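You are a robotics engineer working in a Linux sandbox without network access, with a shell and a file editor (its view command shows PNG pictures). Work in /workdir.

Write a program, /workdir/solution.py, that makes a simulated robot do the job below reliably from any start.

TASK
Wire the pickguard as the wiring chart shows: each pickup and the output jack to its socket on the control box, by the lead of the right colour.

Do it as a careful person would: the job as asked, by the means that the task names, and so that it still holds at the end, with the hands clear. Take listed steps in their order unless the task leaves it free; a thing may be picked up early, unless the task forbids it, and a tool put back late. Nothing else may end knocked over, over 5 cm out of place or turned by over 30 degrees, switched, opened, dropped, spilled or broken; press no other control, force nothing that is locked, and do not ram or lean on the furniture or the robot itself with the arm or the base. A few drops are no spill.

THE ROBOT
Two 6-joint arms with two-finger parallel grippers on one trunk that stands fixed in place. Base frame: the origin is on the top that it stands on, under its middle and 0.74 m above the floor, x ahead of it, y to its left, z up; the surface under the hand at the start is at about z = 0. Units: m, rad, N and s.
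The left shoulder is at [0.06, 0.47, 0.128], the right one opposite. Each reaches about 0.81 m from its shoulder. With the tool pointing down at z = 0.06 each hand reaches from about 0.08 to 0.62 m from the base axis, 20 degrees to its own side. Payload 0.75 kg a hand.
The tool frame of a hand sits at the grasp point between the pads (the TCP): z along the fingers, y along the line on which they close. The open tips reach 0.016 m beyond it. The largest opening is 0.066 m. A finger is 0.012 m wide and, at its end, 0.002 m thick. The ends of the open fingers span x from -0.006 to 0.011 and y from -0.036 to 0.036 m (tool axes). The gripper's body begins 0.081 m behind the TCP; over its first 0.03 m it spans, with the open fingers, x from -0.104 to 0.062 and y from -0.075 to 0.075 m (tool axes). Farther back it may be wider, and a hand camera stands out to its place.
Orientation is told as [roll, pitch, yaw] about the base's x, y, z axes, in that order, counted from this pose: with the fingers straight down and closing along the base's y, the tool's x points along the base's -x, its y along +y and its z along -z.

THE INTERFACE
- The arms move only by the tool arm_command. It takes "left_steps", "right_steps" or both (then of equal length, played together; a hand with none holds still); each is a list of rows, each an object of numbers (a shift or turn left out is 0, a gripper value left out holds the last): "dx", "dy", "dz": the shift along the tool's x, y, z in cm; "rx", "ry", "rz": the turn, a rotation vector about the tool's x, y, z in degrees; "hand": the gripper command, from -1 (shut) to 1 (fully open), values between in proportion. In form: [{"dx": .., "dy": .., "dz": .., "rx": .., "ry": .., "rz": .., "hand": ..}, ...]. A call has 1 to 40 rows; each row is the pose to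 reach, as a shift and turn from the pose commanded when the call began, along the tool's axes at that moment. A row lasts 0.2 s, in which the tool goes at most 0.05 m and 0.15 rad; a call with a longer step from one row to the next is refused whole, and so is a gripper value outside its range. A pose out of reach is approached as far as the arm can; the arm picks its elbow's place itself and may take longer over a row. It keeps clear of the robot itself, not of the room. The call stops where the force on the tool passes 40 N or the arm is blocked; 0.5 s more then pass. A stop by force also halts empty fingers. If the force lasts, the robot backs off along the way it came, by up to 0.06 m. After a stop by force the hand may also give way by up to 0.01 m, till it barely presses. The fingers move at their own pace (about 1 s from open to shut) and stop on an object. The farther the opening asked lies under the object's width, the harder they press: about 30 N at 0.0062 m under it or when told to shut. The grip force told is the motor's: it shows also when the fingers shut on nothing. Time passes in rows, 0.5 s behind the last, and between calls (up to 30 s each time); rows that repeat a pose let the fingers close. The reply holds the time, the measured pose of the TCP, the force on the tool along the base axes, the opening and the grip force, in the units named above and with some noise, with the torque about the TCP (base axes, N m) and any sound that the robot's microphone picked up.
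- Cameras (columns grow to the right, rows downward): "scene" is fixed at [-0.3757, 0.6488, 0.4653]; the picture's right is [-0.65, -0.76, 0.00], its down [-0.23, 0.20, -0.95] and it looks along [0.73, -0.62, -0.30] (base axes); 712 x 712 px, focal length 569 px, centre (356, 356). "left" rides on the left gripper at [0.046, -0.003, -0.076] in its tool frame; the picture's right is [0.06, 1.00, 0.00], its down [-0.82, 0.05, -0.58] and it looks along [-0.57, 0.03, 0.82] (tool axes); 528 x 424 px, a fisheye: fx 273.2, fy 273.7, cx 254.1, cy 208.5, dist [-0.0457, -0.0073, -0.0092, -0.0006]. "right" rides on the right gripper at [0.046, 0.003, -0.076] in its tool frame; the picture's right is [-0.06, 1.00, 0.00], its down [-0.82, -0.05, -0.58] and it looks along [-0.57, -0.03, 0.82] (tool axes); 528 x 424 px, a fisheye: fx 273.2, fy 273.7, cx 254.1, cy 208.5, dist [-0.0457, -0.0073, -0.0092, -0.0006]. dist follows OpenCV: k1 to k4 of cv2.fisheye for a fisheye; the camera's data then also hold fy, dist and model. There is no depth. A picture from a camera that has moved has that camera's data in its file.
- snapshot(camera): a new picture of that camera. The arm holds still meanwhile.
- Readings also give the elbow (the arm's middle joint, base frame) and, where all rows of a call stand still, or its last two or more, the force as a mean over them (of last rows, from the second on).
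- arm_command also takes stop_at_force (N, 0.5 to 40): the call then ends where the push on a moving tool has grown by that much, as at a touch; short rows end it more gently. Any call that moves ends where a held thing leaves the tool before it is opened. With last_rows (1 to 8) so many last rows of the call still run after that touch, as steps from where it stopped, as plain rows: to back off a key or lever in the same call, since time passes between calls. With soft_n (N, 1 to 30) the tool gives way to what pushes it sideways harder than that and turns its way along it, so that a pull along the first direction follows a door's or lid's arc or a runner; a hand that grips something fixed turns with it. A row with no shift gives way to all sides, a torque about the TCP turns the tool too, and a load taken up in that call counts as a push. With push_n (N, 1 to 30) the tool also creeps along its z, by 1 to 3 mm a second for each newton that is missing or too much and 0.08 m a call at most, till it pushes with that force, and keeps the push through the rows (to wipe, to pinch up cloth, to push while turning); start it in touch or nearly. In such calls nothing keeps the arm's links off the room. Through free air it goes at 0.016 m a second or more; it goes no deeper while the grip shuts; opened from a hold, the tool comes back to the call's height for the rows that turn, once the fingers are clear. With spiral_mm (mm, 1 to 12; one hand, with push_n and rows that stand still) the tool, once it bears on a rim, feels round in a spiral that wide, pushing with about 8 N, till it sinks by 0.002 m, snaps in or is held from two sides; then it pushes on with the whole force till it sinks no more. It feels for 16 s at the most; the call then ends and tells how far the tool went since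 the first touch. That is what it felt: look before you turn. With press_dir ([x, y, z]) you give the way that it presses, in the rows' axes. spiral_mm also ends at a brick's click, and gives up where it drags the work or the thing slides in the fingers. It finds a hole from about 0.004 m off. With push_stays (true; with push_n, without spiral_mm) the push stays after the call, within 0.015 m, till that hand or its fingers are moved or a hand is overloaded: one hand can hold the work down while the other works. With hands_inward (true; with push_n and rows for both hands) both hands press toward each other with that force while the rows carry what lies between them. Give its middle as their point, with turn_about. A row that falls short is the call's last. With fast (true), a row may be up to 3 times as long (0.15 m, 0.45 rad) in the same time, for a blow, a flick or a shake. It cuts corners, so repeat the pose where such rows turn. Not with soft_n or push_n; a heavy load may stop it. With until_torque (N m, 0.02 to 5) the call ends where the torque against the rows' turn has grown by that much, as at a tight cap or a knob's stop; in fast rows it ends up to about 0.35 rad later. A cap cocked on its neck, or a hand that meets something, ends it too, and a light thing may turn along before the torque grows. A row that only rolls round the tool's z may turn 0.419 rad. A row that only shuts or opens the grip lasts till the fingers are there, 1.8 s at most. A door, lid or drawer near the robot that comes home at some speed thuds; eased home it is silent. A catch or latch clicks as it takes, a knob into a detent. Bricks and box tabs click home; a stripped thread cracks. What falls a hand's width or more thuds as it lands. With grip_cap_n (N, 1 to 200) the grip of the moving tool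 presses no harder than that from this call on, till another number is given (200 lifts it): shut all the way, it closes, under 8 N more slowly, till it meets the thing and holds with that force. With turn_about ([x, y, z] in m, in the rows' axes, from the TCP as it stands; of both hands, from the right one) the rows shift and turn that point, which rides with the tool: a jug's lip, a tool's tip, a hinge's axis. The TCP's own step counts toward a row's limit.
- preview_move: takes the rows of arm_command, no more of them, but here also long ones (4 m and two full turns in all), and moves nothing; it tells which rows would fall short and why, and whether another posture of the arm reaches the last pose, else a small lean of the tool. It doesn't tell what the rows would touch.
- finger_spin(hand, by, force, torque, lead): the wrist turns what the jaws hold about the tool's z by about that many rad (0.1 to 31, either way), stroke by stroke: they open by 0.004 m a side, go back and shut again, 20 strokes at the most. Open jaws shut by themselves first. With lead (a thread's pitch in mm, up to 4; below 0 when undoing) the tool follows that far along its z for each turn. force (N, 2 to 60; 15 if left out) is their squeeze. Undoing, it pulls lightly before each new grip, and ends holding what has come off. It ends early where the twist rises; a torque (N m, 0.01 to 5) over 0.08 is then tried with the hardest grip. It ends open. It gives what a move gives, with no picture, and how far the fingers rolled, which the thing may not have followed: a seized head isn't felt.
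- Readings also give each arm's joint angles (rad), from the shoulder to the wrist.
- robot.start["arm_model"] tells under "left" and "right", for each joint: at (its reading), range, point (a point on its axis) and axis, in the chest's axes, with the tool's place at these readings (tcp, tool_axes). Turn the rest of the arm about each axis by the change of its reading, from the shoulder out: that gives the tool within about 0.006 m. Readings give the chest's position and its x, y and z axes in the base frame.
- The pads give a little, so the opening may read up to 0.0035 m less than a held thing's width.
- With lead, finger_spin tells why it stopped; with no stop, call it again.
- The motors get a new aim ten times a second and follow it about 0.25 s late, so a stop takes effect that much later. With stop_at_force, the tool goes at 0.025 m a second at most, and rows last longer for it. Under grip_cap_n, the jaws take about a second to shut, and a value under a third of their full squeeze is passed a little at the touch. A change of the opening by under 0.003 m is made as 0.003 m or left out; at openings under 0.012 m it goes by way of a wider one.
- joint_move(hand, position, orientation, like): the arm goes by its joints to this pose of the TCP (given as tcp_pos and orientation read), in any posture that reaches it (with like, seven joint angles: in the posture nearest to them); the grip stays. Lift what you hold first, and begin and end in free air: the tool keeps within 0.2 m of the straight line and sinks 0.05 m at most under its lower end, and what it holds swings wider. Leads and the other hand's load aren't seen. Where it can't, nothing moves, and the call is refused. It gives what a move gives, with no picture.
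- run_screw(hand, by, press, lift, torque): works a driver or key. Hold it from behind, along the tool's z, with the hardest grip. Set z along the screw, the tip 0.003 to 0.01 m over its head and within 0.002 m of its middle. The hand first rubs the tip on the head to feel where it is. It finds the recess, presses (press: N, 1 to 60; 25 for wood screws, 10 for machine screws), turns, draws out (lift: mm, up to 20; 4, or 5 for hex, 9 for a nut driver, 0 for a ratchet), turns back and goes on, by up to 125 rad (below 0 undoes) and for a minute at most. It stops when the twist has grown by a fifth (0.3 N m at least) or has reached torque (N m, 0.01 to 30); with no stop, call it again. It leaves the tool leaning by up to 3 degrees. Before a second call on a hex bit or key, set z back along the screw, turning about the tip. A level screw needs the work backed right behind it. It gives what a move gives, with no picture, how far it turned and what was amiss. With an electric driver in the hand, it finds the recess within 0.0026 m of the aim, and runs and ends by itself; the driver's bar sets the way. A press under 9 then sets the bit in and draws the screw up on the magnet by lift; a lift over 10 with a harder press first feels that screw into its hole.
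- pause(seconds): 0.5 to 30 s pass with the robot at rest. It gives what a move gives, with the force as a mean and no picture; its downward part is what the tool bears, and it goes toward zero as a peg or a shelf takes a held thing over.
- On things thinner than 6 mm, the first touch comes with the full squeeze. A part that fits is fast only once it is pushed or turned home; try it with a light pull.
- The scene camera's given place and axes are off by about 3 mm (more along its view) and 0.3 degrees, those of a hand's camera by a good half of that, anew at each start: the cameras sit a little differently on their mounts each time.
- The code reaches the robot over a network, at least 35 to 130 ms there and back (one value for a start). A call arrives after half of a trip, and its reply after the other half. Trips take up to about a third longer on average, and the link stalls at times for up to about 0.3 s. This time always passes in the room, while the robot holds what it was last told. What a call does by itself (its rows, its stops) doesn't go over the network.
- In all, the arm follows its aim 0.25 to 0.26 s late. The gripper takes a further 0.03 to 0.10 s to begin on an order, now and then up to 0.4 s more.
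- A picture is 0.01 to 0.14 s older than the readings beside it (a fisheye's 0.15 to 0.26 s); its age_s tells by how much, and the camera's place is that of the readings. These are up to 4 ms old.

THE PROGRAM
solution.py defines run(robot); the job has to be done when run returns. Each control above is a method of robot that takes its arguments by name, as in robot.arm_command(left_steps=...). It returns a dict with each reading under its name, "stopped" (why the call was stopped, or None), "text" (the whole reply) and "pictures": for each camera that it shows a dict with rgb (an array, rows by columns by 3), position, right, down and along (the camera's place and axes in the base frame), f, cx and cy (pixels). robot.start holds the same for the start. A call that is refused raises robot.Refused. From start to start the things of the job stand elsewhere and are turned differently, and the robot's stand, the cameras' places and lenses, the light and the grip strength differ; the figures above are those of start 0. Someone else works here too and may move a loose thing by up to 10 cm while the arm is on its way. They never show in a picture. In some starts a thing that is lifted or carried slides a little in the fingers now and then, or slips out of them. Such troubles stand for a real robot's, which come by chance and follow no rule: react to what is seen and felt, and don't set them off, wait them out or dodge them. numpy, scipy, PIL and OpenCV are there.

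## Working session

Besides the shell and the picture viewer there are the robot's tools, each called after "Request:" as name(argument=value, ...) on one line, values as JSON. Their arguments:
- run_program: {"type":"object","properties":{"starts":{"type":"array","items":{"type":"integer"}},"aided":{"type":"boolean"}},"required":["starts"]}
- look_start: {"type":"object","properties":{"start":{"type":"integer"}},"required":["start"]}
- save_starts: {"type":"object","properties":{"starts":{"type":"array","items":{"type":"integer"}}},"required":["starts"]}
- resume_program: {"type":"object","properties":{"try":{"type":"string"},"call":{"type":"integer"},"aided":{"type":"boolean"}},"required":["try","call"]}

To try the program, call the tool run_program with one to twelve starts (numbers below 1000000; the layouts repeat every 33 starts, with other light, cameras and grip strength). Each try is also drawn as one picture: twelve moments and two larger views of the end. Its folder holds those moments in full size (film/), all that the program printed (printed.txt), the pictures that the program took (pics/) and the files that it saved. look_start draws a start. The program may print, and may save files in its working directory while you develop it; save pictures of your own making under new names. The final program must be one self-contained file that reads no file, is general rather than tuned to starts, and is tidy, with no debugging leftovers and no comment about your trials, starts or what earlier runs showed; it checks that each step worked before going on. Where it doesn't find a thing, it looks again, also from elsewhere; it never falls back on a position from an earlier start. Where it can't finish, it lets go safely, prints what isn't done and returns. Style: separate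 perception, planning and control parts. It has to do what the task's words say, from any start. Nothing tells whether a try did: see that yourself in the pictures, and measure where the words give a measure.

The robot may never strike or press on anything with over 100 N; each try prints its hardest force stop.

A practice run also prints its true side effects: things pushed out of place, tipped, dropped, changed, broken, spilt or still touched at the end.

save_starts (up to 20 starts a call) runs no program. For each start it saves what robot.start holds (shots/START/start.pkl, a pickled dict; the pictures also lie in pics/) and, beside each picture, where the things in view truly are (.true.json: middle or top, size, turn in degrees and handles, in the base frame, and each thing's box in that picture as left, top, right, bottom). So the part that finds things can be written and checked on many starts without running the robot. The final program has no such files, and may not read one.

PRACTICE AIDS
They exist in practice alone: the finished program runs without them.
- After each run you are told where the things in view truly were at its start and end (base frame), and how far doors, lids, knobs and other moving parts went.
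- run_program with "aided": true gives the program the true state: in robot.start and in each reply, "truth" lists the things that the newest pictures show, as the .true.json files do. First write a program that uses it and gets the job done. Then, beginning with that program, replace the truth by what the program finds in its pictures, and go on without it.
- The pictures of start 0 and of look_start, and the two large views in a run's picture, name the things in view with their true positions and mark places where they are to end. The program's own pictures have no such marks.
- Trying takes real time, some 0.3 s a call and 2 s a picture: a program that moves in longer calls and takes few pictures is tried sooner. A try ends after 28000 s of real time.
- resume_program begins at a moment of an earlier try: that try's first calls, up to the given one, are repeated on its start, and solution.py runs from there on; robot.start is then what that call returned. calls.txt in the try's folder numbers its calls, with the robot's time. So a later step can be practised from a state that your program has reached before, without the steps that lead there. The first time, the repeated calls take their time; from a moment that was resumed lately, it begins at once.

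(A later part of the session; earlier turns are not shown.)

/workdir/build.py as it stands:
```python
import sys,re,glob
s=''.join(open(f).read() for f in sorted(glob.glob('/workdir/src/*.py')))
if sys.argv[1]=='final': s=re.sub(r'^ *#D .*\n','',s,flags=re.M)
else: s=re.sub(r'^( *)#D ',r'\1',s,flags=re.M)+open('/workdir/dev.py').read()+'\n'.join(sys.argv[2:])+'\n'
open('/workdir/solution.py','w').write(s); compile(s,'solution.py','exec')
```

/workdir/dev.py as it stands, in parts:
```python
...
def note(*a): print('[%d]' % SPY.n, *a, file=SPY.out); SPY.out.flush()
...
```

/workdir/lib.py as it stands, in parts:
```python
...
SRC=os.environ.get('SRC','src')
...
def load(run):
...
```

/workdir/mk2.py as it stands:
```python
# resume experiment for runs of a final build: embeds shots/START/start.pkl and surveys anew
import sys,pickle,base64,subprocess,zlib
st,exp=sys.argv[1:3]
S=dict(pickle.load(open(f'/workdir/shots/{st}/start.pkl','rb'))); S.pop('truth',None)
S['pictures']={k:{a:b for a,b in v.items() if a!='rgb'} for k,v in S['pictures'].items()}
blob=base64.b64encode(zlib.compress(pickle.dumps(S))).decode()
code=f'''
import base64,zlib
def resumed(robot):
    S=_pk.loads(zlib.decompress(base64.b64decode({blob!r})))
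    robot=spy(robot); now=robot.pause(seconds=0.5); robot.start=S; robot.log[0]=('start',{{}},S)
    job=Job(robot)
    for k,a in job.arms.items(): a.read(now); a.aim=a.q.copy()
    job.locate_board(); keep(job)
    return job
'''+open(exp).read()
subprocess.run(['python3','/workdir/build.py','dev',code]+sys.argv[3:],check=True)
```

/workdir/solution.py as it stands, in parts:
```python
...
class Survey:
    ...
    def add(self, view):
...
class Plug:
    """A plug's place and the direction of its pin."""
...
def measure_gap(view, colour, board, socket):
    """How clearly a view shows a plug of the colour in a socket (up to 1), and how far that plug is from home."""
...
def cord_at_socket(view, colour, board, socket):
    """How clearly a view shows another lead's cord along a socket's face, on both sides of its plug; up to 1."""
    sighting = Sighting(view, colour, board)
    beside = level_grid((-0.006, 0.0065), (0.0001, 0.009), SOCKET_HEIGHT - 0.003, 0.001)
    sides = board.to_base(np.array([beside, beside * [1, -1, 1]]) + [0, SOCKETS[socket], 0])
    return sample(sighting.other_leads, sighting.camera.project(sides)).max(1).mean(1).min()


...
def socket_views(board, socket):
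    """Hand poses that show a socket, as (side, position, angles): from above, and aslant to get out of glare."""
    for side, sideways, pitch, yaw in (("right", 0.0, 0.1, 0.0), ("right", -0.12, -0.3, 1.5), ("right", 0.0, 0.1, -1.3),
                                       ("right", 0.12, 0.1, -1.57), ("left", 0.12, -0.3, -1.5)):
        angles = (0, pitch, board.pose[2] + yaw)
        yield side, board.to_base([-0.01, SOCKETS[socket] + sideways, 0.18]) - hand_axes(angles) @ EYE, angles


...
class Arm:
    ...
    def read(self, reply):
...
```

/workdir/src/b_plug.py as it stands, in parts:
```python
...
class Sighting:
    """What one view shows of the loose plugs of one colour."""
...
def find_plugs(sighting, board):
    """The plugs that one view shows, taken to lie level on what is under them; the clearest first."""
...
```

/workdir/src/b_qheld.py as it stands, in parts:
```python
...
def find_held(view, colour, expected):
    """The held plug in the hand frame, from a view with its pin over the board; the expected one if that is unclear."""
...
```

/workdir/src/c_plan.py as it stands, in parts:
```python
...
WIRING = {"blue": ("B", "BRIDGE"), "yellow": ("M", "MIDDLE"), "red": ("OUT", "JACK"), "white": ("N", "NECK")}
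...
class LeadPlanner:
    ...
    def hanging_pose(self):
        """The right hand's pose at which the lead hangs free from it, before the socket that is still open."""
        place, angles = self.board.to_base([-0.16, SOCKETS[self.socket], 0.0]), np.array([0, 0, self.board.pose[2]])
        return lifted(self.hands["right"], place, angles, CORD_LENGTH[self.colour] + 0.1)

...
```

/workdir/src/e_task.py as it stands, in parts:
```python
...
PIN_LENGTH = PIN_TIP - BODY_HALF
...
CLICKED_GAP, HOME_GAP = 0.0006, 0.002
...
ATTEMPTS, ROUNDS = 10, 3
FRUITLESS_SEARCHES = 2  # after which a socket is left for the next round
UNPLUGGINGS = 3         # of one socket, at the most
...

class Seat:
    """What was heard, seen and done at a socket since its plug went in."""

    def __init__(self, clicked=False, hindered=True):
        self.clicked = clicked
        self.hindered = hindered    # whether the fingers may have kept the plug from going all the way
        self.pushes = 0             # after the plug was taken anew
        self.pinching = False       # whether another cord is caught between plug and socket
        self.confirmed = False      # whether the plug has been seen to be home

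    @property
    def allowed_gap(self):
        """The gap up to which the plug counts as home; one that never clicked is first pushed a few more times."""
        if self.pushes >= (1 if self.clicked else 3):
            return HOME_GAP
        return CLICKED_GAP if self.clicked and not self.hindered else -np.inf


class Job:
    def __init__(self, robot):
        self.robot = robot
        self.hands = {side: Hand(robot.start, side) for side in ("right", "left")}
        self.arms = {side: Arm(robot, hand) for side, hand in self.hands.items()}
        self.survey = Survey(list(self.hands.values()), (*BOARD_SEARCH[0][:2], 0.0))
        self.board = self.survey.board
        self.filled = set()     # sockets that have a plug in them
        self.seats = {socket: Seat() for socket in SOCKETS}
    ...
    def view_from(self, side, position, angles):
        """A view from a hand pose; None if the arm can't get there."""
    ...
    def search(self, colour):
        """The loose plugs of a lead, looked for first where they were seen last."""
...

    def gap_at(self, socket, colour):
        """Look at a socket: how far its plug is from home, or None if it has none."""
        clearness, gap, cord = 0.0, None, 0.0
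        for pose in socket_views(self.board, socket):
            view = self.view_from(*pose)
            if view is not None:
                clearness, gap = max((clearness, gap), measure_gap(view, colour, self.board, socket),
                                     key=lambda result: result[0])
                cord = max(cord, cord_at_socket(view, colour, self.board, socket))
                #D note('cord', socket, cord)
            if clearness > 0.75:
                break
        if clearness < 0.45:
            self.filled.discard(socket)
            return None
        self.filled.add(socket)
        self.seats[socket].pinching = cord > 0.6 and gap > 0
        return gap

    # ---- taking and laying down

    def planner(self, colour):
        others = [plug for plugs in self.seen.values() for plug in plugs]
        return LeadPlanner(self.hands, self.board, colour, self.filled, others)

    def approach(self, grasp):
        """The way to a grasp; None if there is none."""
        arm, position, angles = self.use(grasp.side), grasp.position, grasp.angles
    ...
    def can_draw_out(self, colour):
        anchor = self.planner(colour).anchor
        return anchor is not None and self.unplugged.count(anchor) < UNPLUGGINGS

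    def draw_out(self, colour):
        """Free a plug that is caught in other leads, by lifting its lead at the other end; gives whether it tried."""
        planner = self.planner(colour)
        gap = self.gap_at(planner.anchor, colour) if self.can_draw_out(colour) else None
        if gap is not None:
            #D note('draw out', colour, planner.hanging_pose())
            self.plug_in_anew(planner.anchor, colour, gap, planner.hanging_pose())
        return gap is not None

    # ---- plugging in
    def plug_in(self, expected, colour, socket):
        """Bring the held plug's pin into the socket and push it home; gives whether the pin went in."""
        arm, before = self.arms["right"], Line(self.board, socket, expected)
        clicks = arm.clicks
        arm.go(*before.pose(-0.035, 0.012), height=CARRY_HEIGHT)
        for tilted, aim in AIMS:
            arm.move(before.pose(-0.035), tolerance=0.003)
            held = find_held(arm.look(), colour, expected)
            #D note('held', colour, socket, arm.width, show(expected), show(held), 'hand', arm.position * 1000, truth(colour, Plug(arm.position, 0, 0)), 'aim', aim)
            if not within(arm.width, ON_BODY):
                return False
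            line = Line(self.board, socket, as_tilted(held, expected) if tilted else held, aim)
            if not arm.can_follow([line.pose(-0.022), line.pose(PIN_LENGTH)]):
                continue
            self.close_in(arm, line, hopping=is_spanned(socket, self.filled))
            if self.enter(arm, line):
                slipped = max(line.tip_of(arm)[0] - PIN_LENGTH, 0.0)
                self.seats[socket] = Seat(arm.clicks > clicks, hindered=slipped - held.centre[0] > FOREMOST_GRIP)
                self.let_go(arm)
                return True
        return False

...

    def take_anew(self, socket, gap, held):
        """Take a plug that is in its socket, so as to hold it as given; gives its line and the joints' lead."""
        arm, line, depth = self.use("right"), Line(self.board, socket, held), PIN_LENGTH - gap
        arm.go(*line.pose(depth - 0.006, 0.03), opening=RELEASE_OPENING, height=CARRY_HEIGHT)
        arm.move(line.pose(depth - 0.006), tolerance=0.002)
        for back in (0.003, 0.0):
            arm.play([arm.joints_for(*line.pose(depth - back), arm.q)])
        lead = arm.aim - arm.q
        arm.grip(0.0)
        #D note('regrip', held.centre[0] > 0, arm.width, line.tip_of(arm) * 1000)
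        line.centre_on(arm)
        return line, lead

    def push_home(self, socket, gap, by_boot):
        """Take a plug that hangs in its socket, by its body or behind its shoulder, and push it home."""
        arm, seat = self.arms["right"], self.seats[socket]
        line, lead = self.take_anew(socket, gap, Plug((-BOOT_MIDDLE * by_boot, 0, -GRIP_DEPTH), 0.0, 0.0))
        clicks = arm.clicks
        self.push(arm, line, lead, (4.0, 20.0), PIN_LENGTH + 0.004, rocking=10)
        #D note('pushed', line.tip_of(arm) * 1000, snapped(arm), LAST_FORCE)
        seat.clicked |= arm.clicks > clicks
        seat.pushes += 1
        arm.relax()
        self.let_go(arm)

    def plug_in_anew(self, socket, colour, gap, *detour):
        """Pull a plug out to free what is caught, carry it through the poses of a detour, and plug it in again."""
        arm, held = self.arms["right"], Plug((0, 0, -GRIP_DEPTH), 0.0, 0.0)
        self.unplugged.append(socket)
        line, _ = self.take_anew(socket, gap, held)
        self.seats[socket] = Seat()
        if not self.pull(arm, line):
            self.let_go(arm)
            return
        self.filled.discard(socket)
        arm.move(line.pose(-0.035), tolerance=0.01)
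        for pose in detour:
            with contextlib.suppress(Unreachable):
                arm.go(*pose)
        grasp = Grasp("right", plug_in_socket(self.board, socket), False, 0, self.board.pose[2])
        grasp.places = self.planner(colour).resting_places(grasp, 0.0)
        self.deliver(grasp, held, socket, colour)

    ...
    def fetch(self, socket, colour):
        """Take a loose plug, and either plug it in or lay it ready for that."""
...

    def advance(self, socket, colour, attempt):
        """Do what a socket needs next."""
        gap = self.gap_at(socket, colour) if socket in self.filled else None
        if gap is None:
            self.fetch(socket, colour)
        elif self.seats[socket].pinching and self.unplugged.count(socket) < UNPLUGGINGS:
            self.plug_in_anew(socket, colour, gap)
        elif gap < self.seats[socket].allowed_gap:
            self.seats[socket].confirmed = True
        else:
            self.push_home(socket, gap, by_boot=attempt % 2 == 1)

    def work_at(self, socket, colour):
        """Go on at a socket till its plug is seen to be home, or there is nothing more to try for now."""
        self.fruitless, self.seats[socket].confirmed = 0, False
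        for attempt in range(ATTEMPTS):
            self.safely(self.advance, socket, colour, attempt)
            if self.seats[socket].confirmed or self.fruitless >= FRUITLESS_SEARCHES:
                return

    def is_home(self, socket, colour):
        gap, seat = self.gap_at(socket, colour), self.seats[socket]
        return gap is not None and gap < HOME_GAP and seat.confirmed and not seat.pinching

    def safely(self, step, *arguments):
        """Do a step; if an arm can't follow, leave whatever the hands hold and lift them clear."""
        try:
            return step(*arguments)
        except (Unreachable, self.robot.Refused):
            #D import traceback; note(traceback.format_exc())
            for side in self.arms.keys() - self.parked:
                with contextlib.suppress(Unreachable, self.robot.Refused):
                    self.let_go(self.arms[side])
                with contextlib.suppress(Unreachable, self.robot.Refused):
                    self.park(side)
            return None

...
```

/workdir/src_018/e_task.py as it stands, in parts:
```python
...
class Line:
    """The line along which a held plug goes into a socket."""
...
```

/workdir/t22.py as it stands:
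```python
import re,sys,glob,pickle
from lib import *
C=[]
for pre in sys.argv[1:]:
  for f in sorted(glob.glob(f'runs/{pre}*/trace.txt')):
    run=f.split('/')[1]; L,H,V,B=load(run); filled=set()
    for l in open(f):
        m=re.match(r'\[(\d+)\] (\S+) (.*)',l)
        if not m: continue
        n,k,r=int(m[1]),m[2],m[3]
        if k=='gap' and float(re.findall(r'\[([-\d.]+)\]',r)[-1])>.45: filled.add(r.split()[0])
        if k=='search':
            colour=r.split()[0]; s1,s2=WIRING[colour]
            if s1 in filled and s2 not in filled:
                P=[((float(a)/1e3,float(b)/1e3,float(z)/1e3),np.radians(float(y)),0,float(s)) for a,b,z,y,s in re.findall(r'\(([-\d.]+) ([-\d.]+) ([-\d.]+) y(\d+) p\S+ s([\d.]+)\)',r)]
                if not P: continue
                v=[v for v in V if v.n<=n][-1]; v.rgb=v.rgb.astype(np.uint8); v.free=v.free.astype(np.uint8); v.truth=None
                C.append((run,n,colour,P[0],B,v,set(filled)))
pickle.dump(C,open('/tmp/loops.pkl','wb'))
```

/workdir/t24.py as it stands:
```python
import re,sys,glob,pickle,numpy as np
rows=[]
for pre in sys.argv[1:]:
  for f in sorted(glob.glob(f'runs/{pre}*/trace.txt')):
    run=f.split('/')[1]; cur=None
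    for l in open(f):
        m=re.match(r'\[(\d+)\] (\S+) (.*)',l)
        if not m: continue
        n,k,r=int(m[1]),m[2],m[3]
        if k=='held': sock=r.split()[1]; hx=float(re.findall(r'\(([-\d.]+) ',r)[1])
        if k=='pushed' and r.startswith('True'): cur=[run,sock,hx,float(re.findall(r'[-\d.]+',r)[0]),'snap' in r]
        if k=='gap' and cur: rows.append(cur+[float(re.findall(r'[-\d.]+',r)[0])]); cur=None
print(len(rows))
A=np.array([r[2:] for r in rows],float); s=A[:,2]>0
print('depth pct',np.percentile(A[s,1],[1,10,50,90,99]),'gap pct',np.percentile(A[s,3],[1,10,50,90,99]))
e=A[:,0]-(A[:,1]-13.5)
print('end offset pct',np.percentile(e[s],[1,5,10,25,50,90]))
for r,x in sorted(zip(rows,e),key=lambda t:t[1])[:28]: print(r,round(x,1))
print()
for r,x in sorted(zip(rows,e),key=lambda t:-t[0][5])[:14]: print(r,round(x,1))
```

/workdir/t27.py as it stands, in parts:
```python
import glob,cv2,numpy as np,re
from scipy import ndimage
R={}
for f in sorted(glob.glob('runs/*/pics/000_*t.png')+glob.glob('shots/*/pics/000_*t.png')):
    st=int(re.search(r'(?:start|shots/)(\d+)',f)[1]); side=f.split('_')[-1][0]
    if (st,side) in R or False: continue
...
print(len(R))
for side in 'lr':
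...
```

```bash
cd /workdir && cat > x/e20.py <<'E'
def _run(robot):
    job=resumed(robot)
    job.filled={'B','BRIDGE','M','MIDDLE','OUT'}
    job.seen['blue']=job.seen['yellow']=[]
    job.work_at('JACK','red')
    for s,c in (('OUT','red'),('JACK','red'),('B','blue'),('BRIDGE','blue'),('M','yellow'),('MIDDLE','yellow')): job.safely(job.is_home,s,c)
    job.view_from('right',(0.31,-0.25,0.16),(0,0.3,0))
E
python3 mk2.py 411 x/e20.py && sed -n 630,645p runs/051_start411/calls.txt
```

```text
630 565.1 s arm_command
631 566.2 s pause
632 566.3 s snapshot
633 566.7 s preview_move
634 568.5 s arm_command
635 569.6 s pause
636 569.7 s snapshot
637 569.8 s preview_move
638 571.7 s arm_command
639 572.8 s pause
640 572.9 s snapshot
641 572.9 s preview_move
642 575.5 s arm_command
643 576.6 s pause
644 576.7 s snapshot
645 577.0 s preview_move
```

Request:
resume_program(try="051_start411", call=640, aided=true)

```text
start 411: the program ran to its end; ended at 820 s after 273 calls; force stops 2, the hardest at 40 N; side effects: none; picture: runs/053_start411/film.png
truly, at the start (base frame, m): white lead middle [0.289, 0.138, 0.002]; white plug middle [0.195, 0.097, 0.005], turned 102.0 degrees; white plug middle [0.186, 0.138, 0.005], turned 102.0 degrees; yellow lead middle [0.206, -0.067, 0.002]; yellow plug middle [0.171, 0.019, 0.005], turned 9.0 degrees; yellow plug middle [0.212, 0.026, 0.005], turned 9.0 degrees; blue lead middle [0.291, -0.4, 0.002]; blue plug middle [0.254, -0.328, 0.005], turned 12.0 degrees; blue plug middle [0.296, -0.319, 0.005], turned 12.0 degrees; red lead middle [0.376, -0.416, 0.003]; red plug middle [0.322, -0.462, 0.005], turned 124.0 degrees; red plug middle [0.299, -0.428, 0.005], turned 122.0 degrees; long tone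 bar middle [0.315, 0.37, 0.007], turned 0.0 degrees; bridge plate middle [0.435, 0.31, 0.01], turned 0.0 degrees; plate rest middle [0.435, 0.31, 0.004], turned -90.0 degrees; short tone bar middle [0.305, 0.33, 0.006], turned 0.0 degrees
truly, at the end (base frame, m): white lead middle [0.289, 0.138, 0.002]; white plug middle [0.195, 0.097, 0.005], turned 102.0 degrees; white plug middle [0.186, 0.138, 0.005], turned 102.0 degrees; yellow lead middle [0.311, -0.137, 0.035]; yellow plug middle [0.393, -0.053, 0.039], turned -89.0 degrees; yellow plug middle [0.393, -0.2, 0.039], turned -90.0 degrees; blue lead middle [0.321, -0.171, 0.037]; blue plug middle [0.391, -0.106, 0.039], turned -89.0 degrees; blue plug middle [0.393, -0.234, 0.038], turned -90.0 degrees; red lead middle [0.337, -0.297, 0.027]; red plug middle [0.393, -0.268, 0.039], turned -90.0 degrees; red plug middle [0.393, -0.36, 0.039], turned 89.0 degrees; finger brace middle [0.295, 0.255, 0.005], turned -2.0 degrees; bridge plate middle [0.435, 0.31, 0.01], turned 0.0 degrees; plate rest middle [0.435, 0.31, 0.004], turned -90.0 degrees; wiring chart middle [0.634, -0.16, 0.133], turned -90.0 degrees
VERDICT [('BRIDGE', [0.391, -0.106, 0.039]), ('N', []), ('NECK', [])] snaps 2
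```

```bash
cd /workdir && grep -vE '  (down|push|torque|rise|views|pull)' runs/053_start411/trace.txt | cut -c1-220; cat pv2.py | head -20
```

```text
[47] survey right [203 134 109 167 127 174  98 171 135  85 192] [ 400.16 -166.11   -2.25] [ -0.27   0.29   3.39   2.08  10.47   3.4    1.45  -0.71  -1.08  -0.99  -5.01   0.2  224.78]
[78] survey left [205 134 111 166 124 174  96 171 134  85 191  93 160 123 203 144 165 163] [ 402.37 -168.66   -9.17] [ -6.82  -1.09   0.17  33.36 -13.9    7.37   1.46  -0.05  -2.16  -0.49  -0.98  -0.13 279.02]
[97] search red ['(299.4 -194.5 5.0 y149 p0.0 s0.95)', '(391.2 -254.2 31.0 y1 p0.0 s0.66)', '(342.0 -225.0 31.0 y155 p0.0 s0.53)']
[110] inspect 3 (296.3 -195.8 20.0 y136 p46.8 s0.65) TRUE [ 296. -193.   18.] y71 t42
[110] grasp right True 0 [ 0.   -0.6  -0.77] -0.004 0.018 -0.003 True cost 1.69 blocked 0.20
[111] grasp right True 0.4 [ 0.   -0.2  -0.77] 0.002 0.022 0.0 True cost 2.49 blocked 0.23
[112] grasp right True -0.4 [ 0.   -1.   -0.77] -0.004 0.018 -0.003 True cost 2.49 blocked 0.18
[113] grasp right False 0 [0.   0.6  2.37] -0.004 0.017 0.0 True cost 4.27 blocked 0.19
[114] grasp right False 0.4 [0.   1.   2.37] -0.004 0.018 0.003 True cost 7.34 blocked 0.15
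[115] grasp right False -0.4 [0.   0.2  2.37] -0.004 0.018 0.003 True cost 7.34 blocked 0.17
[127] tug red [ 299.43 -194.51    5.  ] 2
[131] gap OUT [-1.24  0.02  3.54] [1.]
[131] cord OUT 0.0
[131] draw out red (array([ 0.24, -0.36,  0.3 ]), array([ 0.  ,  0.  , -0.01]))
[139] regrip False 0.009 [13.98  0.35 -0.67]
[147] HEARD pop
[156] held red OUT 0.009 (0.0 0.0 -10.2 y0 p0.0 s0.00) (-1.3 -0.3 -8.2 y0 p0.0 s0.85) hand [ 341.45 -271.45   47.7 ] TRUE [ 345. -270.   39.] y-1 t92 aim (0, 0)
[163] glide [-2.96 -0.08  0.22] aim (0, 0) pitch 0.08
[178] pushed True [13.54 -0.17 -0.68] snap 16.0
[185] search red ['(252.7 -292.5 5.0 y257 p0.0 s0.94)', '(343.4 -231.2 31.0 y85 p0.0 s0.55)']
[198] inspect 3 (253.7 -291.7 7.9 y256 p14.3 s0.99) TRUE [ 255. -292.    7.] y77 t75
[198] grasp right False 0 [ 0.    0.25 -1.82] 0.0 0.022 0.0 False cost -0.76 blocked 0.00
[210] down [ -0.65  -1.23 -10.21] [1.4, 0.8, 4.2]
[211] shut 0.009 (-0.6 0.0 -10.2 y0 p-0.2 s0.00)
[212] slid 0 [ 254.9  -297.56   28.2 ]
[218] held red JACK 0.009 (-0.6 0.0 -10.2 y0 p-0.2 s0.00) (-0.9 -0.3 -10.2 y0 p-0.2 s0.85) hand [ 340.72 -363.7    47.27] TRUE [ 344. -362.   38.] y179 t89 aim (0, 0)
[225] glide [-2.12  0.7   0.03] aim (0, 0) pitch 0.00
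[238] pushed True [14.22 -0.04 -0.07] snap 10.0
[245] gap JACK [ -0.46  -0.21 -29.53] [0.99]
[245] cord JACK 0.0
[249] gap OUT [-0.73  0.07 -3.66] [1.]
[249] cord OUT 0.0
[253] gap JACK [ -0.86  -0.73 -18.12] [0.99]
[253] cord JACK 0.0
[257] gap B [ -0.57   0.23 -10.9 ] [0.96]
[257] cord B 0.0
[261] gap BRIDGE [ 2.73 -0.27 29.38] [0.94]
[261] cord BRIDGE 0.0
[265] gap M [  0.01   0.37 -12.04] [1.]
[265] cord M 0.0
[269] gap MIDDLE [ 0.28 -0.3  28.72] [1.]
[269] cord MIDDLE 0.0
from lib import *
import sys,re
# pv2 run:n ... : pictures of several runs
ims=[]; cache={}
for a in sys.argv[2:]:
    run,n=a.split(':'); V=cache.setdefault(run,None) or load(run)[2]; cache[run]=V
    v=min(V,key=lambda v:abs(v.n-int(n))); im=(255*(big(v,1)/255.)**.8).astype(np.uint8)[:370,30:500].copy(); cv2.putText(im,run[9:]+' '+str(v.n),(4,22),0,.8,(255,0,255),2); ims.append(im)
save(ims,int(sys.argv[1]))
```

View /workdir/runs/053_start411/film.png

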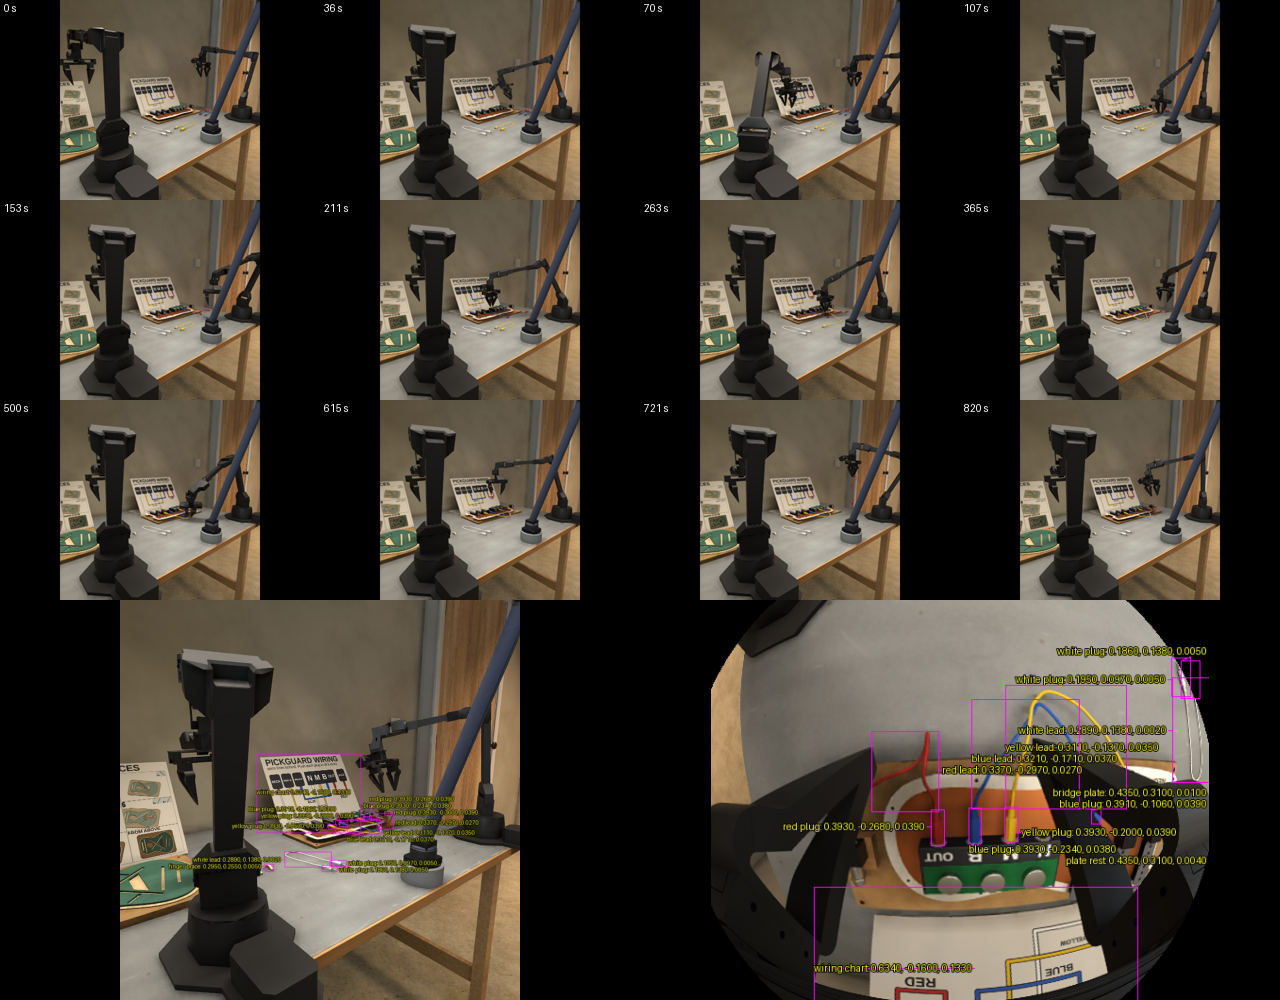

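Request:
resume_program(try="051_start411", call=519, aided=true)

```text
start 411: the program ran to its end; ended at 757 s after 322 calls; force stops 1, the hardest at 40 N; side effects: none; picture: runs/054_start411/film.png
truly, at the start (base frame, m): white lead middle [0.289, 0.138, 0.002]; white plug middle [0.195, 0.097, 0.005], turned 102.0 degrees; white plug middle [0.186, 0.138, 0.005], turned 102.0 degrees; yellow lead middle [0.206, -0.067, 0.002]; yellow plug middle [0.171, 0.019, 0.005], turned 9.0 degrees; yellow plug middle [0.212, 0.026, 0.005], turned 9.0 degrees; blue lead middle [0.291, -0.4, 0.002]; blue plug middle [0.254, -0.328, 0.005], turned 12.0 degrees; blue plug middle [0.296, -0.319, 0.005], turned 12.0 degrees; red lead middle [0.376, -0.416, 0.003]; red plug middle [0.322, -0.462, 0.005], turned 124.0 degrees; red plug middle [0.299, -0.428, 0.005], turned 122.0 degrees; long tone bar middle [0.315, 0.37, 0.007], turned 0.0 degrees; bridge plate middle [0.435, 0.31, 0.01], turned 0.0 degrees; plate rest middle [0.435, 0.31, 0.004], turned -90.0 degrees; short tone bar middle [0.305, 0.33, 0.006], turned 0.0 degrees
truly, at the end (base frame, m): white lead middle [0.289, 0.138, 0.002]; white plug middle [0.195, 0.097, 0.005], turned 102.0 degrees; white plug middle [0.186, 0.138, 0.005], turned 102.0 degrees; yellow lead middle [0.311, -0.134, 0.03]; yellow plug middle [0.393, -0.053, 0.039], turned -89.0 degrees; yellow plug middle [0.393, -0.2, 0.039], turned -90.0 degrees; blue lead middle [0.323, -0.177, 0.033]; blue plug middle [0.392, -0.106, 0.039], turned -89.0 degrees; blue plug middle [0.393, -0.234, 0.039], turned -90.0 degrees; red lead middle [0.371, -0.303, 0.045]; red plug middle [0.393, -0.268, 0.039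], turned -90.0 degrees; red plug middle [0.393, -0.36, 0.039], turned 90.0 degrees; finger brace middle [0.29, 0.29, 0.005], turned 0.0 degrees; finger brace middle [0.295, 0.255, 0.005], turned -2.0 degrees; bridge plate middle [0.435, 0.31, 0.01], turned 0.0 degrees; plate rest middle [0.435, 0.31, 0.004], turned -90.0 degrees
VERDICT [('BRIDGE', [0.392, -0.106, 0.039]), ('N', []), ('NECK', [])] snaps 2
```

```bash
cd /workdir && python3 - <<'E'
import glob,re,numpy as np
D=[];A=[]
for f in glob.glob('runs/0[34][3680]_start*/trace.txt'):
    G={}
    for l in open(f):
        m=re.match(r'\[(\d+)\] gap (\w+) \[\s*(\S+)\s+(\S+)\s+(\S+)\s*\] \[(\S+)\s*\]',l)
        if m and float(m[6])>.75: G.setdefault(m[2],[]).append((int(m[1]),float(m[3])))
    for s,g in G.items():
        if len(g)>=2:
            D.append((round(g[-1][1]-g[-2][1],2),f[5:17],s,g[-2][1],g[-1][1])); A.append(g[-1][1])
D.sort(); print(len(D),D[:6],D[-10:],np.std([d[0] for d in D])); print(np.percentile(A,[0,1,5,50,95,99,100]))
E
grep -vE '  (down|push|torque|rise|views|pull)' runs/054_start411/trace.txt | cut -c1-200
```

```text
401 [(-5.93, '036_start134', 'N', 5.91, -0.02), (-1.12, '048_start268', 'NECK', 0.07, -1.05), (-0.86, '046_start224', 'NECK', -0.01, -0.87), (-0.78, '046_start234', 'BRIDGE', -0.12, -0.9), (-0.75, '030_start7/t', 'NECK', -1.0, -1.75), (-0.74, '038_start200', 'OUT', -0.57, -1.31)] [(0.84, '030_start3/t', 'MIDDLE', -0.31, 0.53), (0.85, '030_start11/', 'BRIDGE', -0.46, 0.39), (0.92, '048_start248', 'JACK', -1.34, -0.42), (0.97, '043_start212', 'N', -1.47, -0.5), (0.98, '030_start7/t', 'JACK', -1.32, -0.34), (0.98, '046_start226', 'N', -1.11, -0.13), (1.05, '030_start1/t', 'N', -1.38, -0.33), (1.05, '048_start299', 'NECK', -1.38, -0.33), (1.07, '030_start3/t', 'N', -1.47, -0.4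), (2.31, '030_start1/t', 'MIDDLE', -1.76, 0.55)] 0.48592352625971713
[-2.18 -1.54 -1.21 -0.49  0.32  0.71  1.14]
[47] survey right [207 136 113 166 132 183 111 168 133  85 192] [ 400.46 -166.11   -2.88] [  0.38   0.01   3.57   0.94   9.92   4.41   1.1   -0.97  -1.11  -2.29  -3.81   0.27 219.41]
[78] survey left [206 136 113 165 128 182 112 168 133  85 194  97 148 130 197 142 163 156] [ 402.13 -168.05   -8.12] [ -6.88  -1.87   1.85  33.44 -13.99   7.32   1.59   0.22  -2.32   0.84  -1.23  -0.1
[97] search red ['(298.4 -194.9 5.0 y148 p0.0 s0.85)', '(372.9 -247.0 31.0 y179 p0.0 s0.67)', '(400.4 -244.8 31.0 y9 p0.0 s0.55)']
[110] inspect 3 (297.3 -195.4 11.9 y140 p26.4 s0.73) TRUE [ 297. -193.   11.] y58 t65
[110] grasp right True 0 [ 0.   -0.46 -0.7 ] 0.002 0.022 0.0 True cost 1.79 blocked 0.20
[111] grasp right True 0.4 [ 0.   -0.06 -0.7 ] 0.002 0.022 0.0 True cost 2.59 blocked 0.16
[112] grasp right True -0.4 [ 0.   -0.86 -0.7 ] 0.002 0.022 0.0 True cost 2.59 blocked 0.21
[113] grasp right False 0 [0.   0.46 2.44] -0.002 0.018 0.003 True cost 4.35 blocked 0.15
[114] grasp right False 0.4 [0.   0.86 2.44] -0.004 0.018 0.003 True cost 7.42 blocked 0.13
[115] grasp right False -0.4 [0.   0.06 2.44] -0.004 0.018 0.003 True cost 7.42 blocked 0.15
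[127] tug red [ 298.41 -194.89    5.  ] 4
[131] gap OUT [-0.97  0.06 -7.15] [1.]
[131] cord OUT 0.0
[131] draw out red (array([ 0.24, -0.36,  0.3 ]), array([ 0.  ,  0.  , -0.01]))
[137] regrip False 0.009 [14.08  0.57  0.21]
[142] HEARD pop
[152] held red OUT 0.009 (0.0 0.0 -10.2 y0 p0.0 s0.00) (-2.3 -0.4 -6.8 y0 p0.0 s0.83) hand [ 341.01 -269.65   47.18] TRUE [ 345. -268.   37.] y0 t95 aim (0, 0)
[159] glide [-3.48 -0.64  0.03] aim (0, 0) pitch 0.13
[172] pushed True [12.23  0.13 -0.27] snap 12.0
[179] search red ['(290.7 -235.9 5.0 y142 p0.0 s0.98)']
[192] inspect 3 (291.1 -236.5 8.6 y140 p11.6 s1.00) TRUE [ 291. -234.    7.] y-37 t77
[192] grasp right True 0 [ 0.  -0.2 -0.7] 0.0 0.022 0.0 False cost 1.64 blocked 0.00
[204] down [-0.57  0.16 -9.42] [-1.1, -1.5, 3.6]
[205] shut 0.0094 (-0.6 0.0 -9.4 y0 p23.2 s0.00)
[206] slid 0 [ 289.5  -233.96   30.69]
[220] laid [ 251.3  -356.69   17.17] [-0.    0.    3.13] 0.0092
[227] search red ['(241.7 -353.3 5.0 y290 p0.0 s0.95)']
[240] inspect 3 (242.0 -353.1 5.2 y290 p-0.8 s1.00) TRUE [ 245. -354.    5.] y111 t90
[240] grasp right False 0 [ 0.    0.   -1.22] 0.0 0.022 0.0 False cost -0.81 blocked 0.00
[254] down [  0.24  -1.92 -10.59] [-1.0, -0.7, 4.2]
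[255] shut 0.009 (0.2 0.0 -10.2 y0 p-0.2 s0.00)
[256] slid 0 [ 240.45 -354.75   24.82]
[263] held red JACK 0.009 (0.2 0.0 -10.2 y0 p-0.2 s0.00) (-0.0 -0.5 -10.3 y0 p-0.2 s0.85) hand [ 342.06 -361.05   48.32] TRUE [ 346. -360.   39.] y180 t90 aim (0, 0)
[270] glide [-2.79  0.58  0.44] aim (0, 0) pitch -0.00
[287] pushed True [14.42 -0.22  0.09] snap 12.0
[294] gap JACK [-0.83 -0.64 -7.37] [1.]
[294] cord JACK 0.0
[298] gap OUT [-0.57 -0.05 -3.  ] [1.]
[298] cord OUT 0.0
[302] gap JACK [-0.98 -0.43 -4.23] [1.]
[302] cord JACK 0.0
[306] gap B [-0.84  0.18 -2.54] [1.]
[306] cord B 0.0
[310] gap BRIDGE [ 1.21 -0.08 29.55] [0.95]
[310] cord BRIDGE 0.0
[314] gap M [-0.28  0.24 13.15] [1.]
[314] cord M 0.0
[318] gap MIDDLE [-0.56 -0.18 13.02] [1.]
[318] cord MIDDLE 0.0
```

```bash
cd /workdir; python3 - <<'E'
import glob,re
P=sorted(int(re.search(r'pics/(\d+)_',f)[1]) for f in glob.glob('runs/051_start411/pics/*t.png'))[2:]
C=[int(l.split()[0]) for l in open('runs/051_start411/calls.txt') if 'snapshot' in l]
print([(p,c) for p,c in zip(P,C) if 410<p<640])
E
grep -c STOP runs/054_start411/trace.txt
```

```text
[(420, 381), (424, 385), (428, 389), (432, 393), (439, 399), (443, 403), (447, 407), (472, 431), (504, 462), (508, 466), (512, 470), (517, 474), (522, 479), (528, 485), (532, 489), (536, 493), (569, 525), (574, 529), (578, 533), (583, 538), (587, 542), (591, 546), (619, 573), (623, 577), (628, 582), (632, 586), (637, 590)]
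0
```

```bash
cd /workdir && python3 - <<'E'
p='src/e_task.py'; s=open(p).read()
def rep(a,b):
    global s
    assert s.count(a)==1,(s.count(a),a); s=s.replace(a,b)
i,j=s.index('class Seat:'),s.index('class Job:')
s=s[:i]+'''class Seat:
    """What was heard, seen and done at a socket since its plug went in."""

    def __init__(self, clicked=False, doubtful=True):
        self.clicked = clicked
        self.doubtful = doubtful    # whether the fingers were in the plug's way, or a gap has shown
        self.pushes = 0             # after the plug was taken anew
        self.gap = np.inf           # as last seen
        self.pinching = False       # whether another cord is caught between plug and socket

    def see(self, gap, cord_beside):
        self.gap, self.pinching = gap, cord_beside and gap > 0
        self.doubtful |= gap > CLICKED_GAP

    @property
    def home(self):
        """A clean click will do; else the plug is first pushed again, a few times if it has never clicked."""
        sure = self.pushes >= (1 if self.clicked else 3) or (self.clicked and not self.doubtful)
        return sure and self.gap < HOME_GAP and not self.pinching


'''+s[j:]
i,j=s.index('    def gap_at('),s.index('    # ---- taking and laying down')
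s=s[:i]+'''    def has_plug(self, socket, colour):
        """Look whether a socket has its plug, and how that sits."""
        clearness, gap, cord = 0.0, None, 0.0
        for pose in socket_views(self.board, socket):
            view = self.view_from(*pose)
            if view is not None:
                clearness, gap = max((clearness, gap), measure_gap(view, colour, self.board, socket),
                                     key=lambda result: result[0])
                cord = max(cord, cord_at_socket(view, colour, self.board, socket))
                #D note('cord', socket, cord)
            if clearness > 0.75:
                break
        if clearness < 0.45:
            self.filled.discard(socket)
            return False
        self.filled.add(socket)
        self.seats[socket].see(gap, cord > 0.6)
        return True

'''+s[j:]
rep('''        gap = self.gap_at(planner.anchor, colour) if self.can_draw_out(colour) else None
        if gap is not None:
            #D note('draw out', colour, planner.hanging_pose())
            self.plug_in_anew(planner.anchor, colour, gap, planner.hanging_pose())
        return gap is not None
''','''        if not (self.can_draw_out(colour) and self.has_plug(planner.anchor, colour)):
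            return False
        #D note('draw out', colour, planner.hanging_pose())
        self.plug_in_anew(planner.anchor, colour, planner.hanging_pose())
        return True
''')
rep('hindered=slipped','doubtful=slipped')
rep('''    def take_anew(self, socket, gap, held):''','''    def take_anew(self, socket, held):''')
rep('''Line(self.board, socket, held), PIN_LENGTH - gap''','''Line(self.board, socket, held), PIN_LENGTH - self.seats[socket].gap''')
rep('''    def push_home(self, socket, gap, by_boot):''','''    def push_home(self, socket, by_boot):''')
rep('''self.take_anew(socket, gap, Plug(''','''self.take_anew(socket, Plug(''')
rep('''    def plug_in_anew(self, socket, colour, gap, *detour):''','''    def plug_in_anew(self, socket, colour, *detour):''')
rep('''self.take_anew(socket, gap, held)''','''self.take_anew(socket, held)''')
i,j=s.index('    def advance('),s.index('    def safely(')
s=s[:i]+'''    def advance(self, socket, colour, attempt):
        """Do what a socket needs next; gives whether its plug was seen to be home."""
        if not (socket in self.filled and self.has_plug(socket, colour)):
            self.fetch(socket, colour)
        elif self.seats[socket].home:
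            return True
        elif self.seats[socket].pinching and self.unplugged.count(socket) < UNPLUGGINGS:
            self.plug_in_anew(socket, colour)
        else:
            self.push_home(socket, by_boot=attempt % 2 == 1)
        return False

    def work_at(self, socket, colour):
        """Go on at a socket till its plug is home, or there is nothing more to try for now."""
        self.fruitless = 0
        for attempt in range(ATTEMPTS):
            if self.safely(self.advance, socket, colour, attempt) or self.fruitless >= FRUITLESS_SEARCHES:
                return

    def is_home(self, socket, colour):
        return self.has_plug(socket, colour) and self.seats[socket].home

'''+s[j:]
open(p,'w').write(s)
E
grep -n 'gap' src/e_task.py; python3 build.py final; python3 lint.py | grep -v 'unused local'; awk 'length>120' solution.py; cat t25.py | head -40; ls t*.py; head -3 t13.py t14.py t18.py t20.py t21.py t22.py t23.py t24.py t27.py | cut -c1-160
```

```text
10:# The gap up to which a plug counts as home: after a click alone, and after it was taken anew and pushed again.
28:        self.doubtful = doubtful    # whether the fingers were in the plug's way, or a gap has shown
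30:        self.gap = np.inf           # as last seen
33:    def see(self, gap, cord_beside):
34:        self.gap, self.pinching = gap, cord_beside and gap > 0
35:        self.doubtful |= gap > CLICKED_GAP
41:        return sure and self.gap < HOME_GAP and not self.pinching
169:        clearness, gap, cord = 0.0, None, 0.0
173:                clearness, gap = max((clearness, gap), measure_gap(view, colour, self.board, socket),
183:        self.seats[socket].see(gap, cord > 0.6)
432:        arm, line, depth = self.use("right"), Line(self.board, socket, held), PIN_LENGTH - self.seats[socket].gap
unused globals []
unused attrs set()
import pickle,sys,glob,numpy as np,collections,re
from lib import *
C=collections.Counter()
for pre in sys.argv[1:]:
  for f in sorted(glob.glob(f'runs/{pre}*/log.pkl')):
    L=pickle.load(open(f,'rb')); B=Board(pickle.load(open(f.replace('log.pkl','cal.pkl'),'rb'))[0]); last={}
    gaps={}
    for l in open(f.replace('log.pkl','trace.txt')):
        m=re.match(r'\[(\d+)\] gap (\S+) \[ *([-\d.]+)',l)
        if m: gaps[m[2]]=float(m[3])
    for i,(n,k,r) in enumerate(L):
        for t in r.get('truth',[]):
            if 'plug' in t['name']:
                for s in SOCKETS:
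                    if np.linalg.norm(np.array(t['centre'])-plug_in_socket(B,s).centre)<0.012: last[s]=t
    for s,t in last.items():
        x=round(t['centre'][0]*1000)%50; C[s,x]+=1
        if x<43: print(f.split('/')[1],s,t,gaps[s])
print(sorted(C.items()))
t1.py
t10.py
t11.py
t12.py
t13.py
t14.py
t15.py
t16.py
t17.py
t18.py
t19.py
t2.py
t20.py
t21.py
t22.py
t23.py
t24.py
t25.py
t26.py
t27.py
t3.py
t4.py
t5.py
t6.py
t7.py
t8.py
t9.py
==> t13.py <==
from lib import *
import re
GRIP_DEPTH=0.0102

==> t14.py <==
from lib import *
exec(open('src/b_qheld.py').read())
D=pickle.load(open('held.pkl','rb')); E=[]

==> t18.py <==
from lib import *
run=sys.argv[1]; colour=sys.argv[2]; socket=sys.argv[3]
L,H,V,b=load(run); ims=[]

==> t20.py <==
# chord rule against continuity for the second plug of each lead
import re,sys,glob,pickle
from lib import *

==> t21.py <==
# traced turn against chord rule for plugs of leads with one end plugged in
import re,sys,glob,pickle
from lib import *; import lib

==> t22.py <==
import re,sys,glob,pickle
from lib import *
C=[]

==> t23.py <==
from lib import *
import lib
C=pickle.load(open('/tmp/loops.pkl','rb'))

==> t24.py <==
import re,sys,glob,pickle,numpy as np
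rows=[]
for pre in sys.argv[1:]:

==> t27.py <==
import glob,cv2,numpy as np,re
from scipy import ndimage
R={}
```

```bash
cd /workdir && cat > t28.py <<'E'
# perception regression: SRC=.. python3 t28.py OUT prefix..
from lib import *
import re
cv2.setNumThreads(1)
R={}
for pre in sys.argv[2:]:
  for f in sorted(glob.glob(f'runs/{pre}*/log.pkl')):
    run=f.split('/')[1]; L,H,V,b=load(run); byn={v.n:v for v in V}; near=lambda n:byn[max(k for k in byn if k<=n)]
    sock={s:c for c,ss in WIRING.items() for s in ss}
    for l in open(f.replace('log.pkl','trace.txt')):
        m=re.match(r'\[(\d+)\] (gap|held|search|inspect) (\S+) (.*)',l)
        if not m: continue
        v=near(int(m[1]))
        if m[2]=='gap': R[run,v.n,'gap']=(*measure_gap(v,sock[m[3]],b,m[3]),cord_at_socket(v,sock[m[3]],b,m[3]))
        if m[2]=='held':
            e=re.search(r'\((\S+) (\S+) (\S+) y0 p(\S+) ',m[4]); ex=Plug(np.array([float(e[i]) for i in (1,2,3)])/1000,0,np.radians(float(e[4])))
            h=find_held(v,m[3],ex); R[run,v.n,'held']=(h.score,*h.centre)
        if m[2] in('search','inspect'):
            if m[2]=='search': colour=m[3]
            T=[t for t in v.truth if t['name']==colour+' plug']; s=Sighting(v,colour,b)
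            P=find_plugs(s,b); d=lambda p:min([np.linalg.norm(p.centre[:2]-t['centre'][:2]) for t in T]+[1])
            R[run,v.n,m[2]]=(max([p.score for p in P if d(p)<.01]+[0]),max([p.score for p in P if d(p)>.03]+[0]),float(s.other_leads.mean()),float(s.own_lead.mean()),colour)
pickle.dump(R,open(sys.argv[1],'wb'))
E
(OMP_NUM_THREADS=1 SRC=src_050 timeout 560 python3 t28.py /tmp/old.pkl 043 046 048 & OMP_NUM_THREADS=1 timeout 560 python3 t28.py /tmp/new.pkl 043 046 048; wait) 2>&1 | tail -5
python3 - <<'E'
import pickle,numpy as np
np.set_printoptions(precision=2,suppress=True,linewidth=200)
O,N=[pickle.load(open(f'/tmp/{k}.pkl','rb')) for k in ('old','new')]
for kind in ('gap','held','search','inspect'):
    K=[k for k in O if k[2]==kind]; n=4 if kind!='gap' else 3
    o,w=[np.array([D[k][:n] for k in K],float) for D in (O,N)]
    if kind in('gap','held'): o[:,1:4 if kind=='held' else 2]*=1000; w[:,1:4 if kind=='held' else 2]*=1000
    print(kind,len(K),'mean',o.mean(0),w.mean(0),'sd diff',(w-o).std(0),'min',(w-o).min(0),'max',(w-o).max(0))
    for i in np.argsort((w-o)[:,0])[:4]: print('   ',K[i],o[i],w[i],O[K[i]][4:])
    if kind in('search','inspect'):
        print('  false>.75',(o[:,1]>.75).sum(),(w[:,1]>.75).sum())
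        for i in np.argsort(-(w-o)[:,2])[:2]: print('   o',K[i],o[i],w[i],O[K[i]][4:])
E
```

```text
gap 513 mean [ 0.97 -0.32  0.  ] [ 0.97 -0.3   0.  ] sd diff [0.02 0.17 0.01] min [-0.19 -1.14 -0.09] max [0.23 0.57 0.  ]
    ('046_start232', 858, 'gap') [ 0.97 -1.25  0.  ] [ 0.78 -1.15  0.  ] ()
    ('048_start246', 723, 'gap') [ 0.87 -1.08  0.  ] [ 0.74 -1.09  0.  ] ()
    ('048_start299', 344, 'gap') [0.92 1.04 0.  ] [0.82 1.06 0.  ] ()
    ('043_start212', 784, 'gap') [ 0.81 -1.11  0.  ] [ 0.71 -0.99  0.  ] ()
held 287 mean [  0.84  -0.6    0.26 -10.37] [  0.85  -0.63   0.26 -10.32] sd diff [0.03 0.14 0.03 0.17] min [-0.16 -1.08 -0.16 -0.54] max [0.23 1.18 0.12 1.26]
    ('048_start246', 253, 'held') [ 0.88 -4.48  1.07 -8.56] [ 0.72 -5.46  0.92 -7.4 ] ()
    ('046_start225', 314, 'held') [ 0.8  -2.28 -0.3  -9.06] [ 0.68 -3.   -0.18 -7.79] ()
    ('048_start266', 432, 'held') [  0.86  -3.77  -0.23 -10.2 ] [ 0.81 -4.14 -0.17 -9.86] ()
    ('043_start219', 345, 'held') [  0.77  -3.87   0.63 -10.1 ] [ 0.75 -4.03  0.64 -9.89] ()
search 321 mean [0.95 0.11 0.02 0.01] [0.94 0.11 0.02 0.01] sd diff [0.05 0.08 0.   0.  ] min [-0.9  -0.54 -0.   -0.  ] max [0.03 0.56 0.   0.01]
    ('046_start232', 485, 'search') [0.9  0.   0.02 0.01] [0.   0.   0.02 0.01] ('red',)
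    ('043_start217', 575, 'search') [0.76 0.62 0.01 0.03] [0.68 0.62 0.01 0.03] ('white',)
    ('043_start223', 631, 'search') [0.88 0.   0.02 0.03] [0.83 0.   0.02 0.03] ('white',)
    ('043_start218', 504, 'search') [0.88 0.56 0.01 0.03] [0.86 0.56 0.01 0.03] ('white',)
  false>.75 0 1
   o ('048_start266', 151, 'search') [0.97 0.   0.04 0.01] [0.97 0.   0.04 0.01] ('blue',)
   o ('048_start266', 83, 'search') [0.96 0.   0.03 0.01] [0.97 0.   0.04 0.01] ('blue',)
inspect 321 mean [0.96 0.15 0.02 0.02] [0.97 0.15 0.02 0.02] sd diff [0.01 0.08 0.   0.  ] min [-0.09 -0.57 -0.   -0.  ] max [0.06 0.55 0.   0.  ]
    ('043_start214', 549, 'inspect') [0.76 0.   0.05 0.01] [0.66 0.   0.05 0.01] ('red',)
    ('043_start214', 664, 'inspect') [0.94 0.67 0.01 0.04] [0.92 0.54 0.01 0.04] ('white',)
    ('046_start233', 930, 'inspect') [1.   0.69 0.   0.03] [0.98 0.74 0.   0.04] ('white',)
    ('046_start233', 846, 'inspect') [1.   0.75 0.   0.04] [0.98 0.75 0.   0.04] ('white',)
  false>.75 3 4
   o ('046_start233', 165, 'inspect') [1.   0.5  0.03 0.01] [1.   0.   0.03 0.01] ('blue',)
   o ('046_start225', 230, 'inspect') [1.   0.   0.03 0.01] [1.   0.   0.03 0.01] ('yellow',)
```

```bash
cd /workdir && python3 build.py final && python3 lint.py | grep -v 'unused local'; cp solution.py final_055.py; rm -rf src_055; cp -r src src_055
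```

```text
unused globals []
unused attrs set()
```

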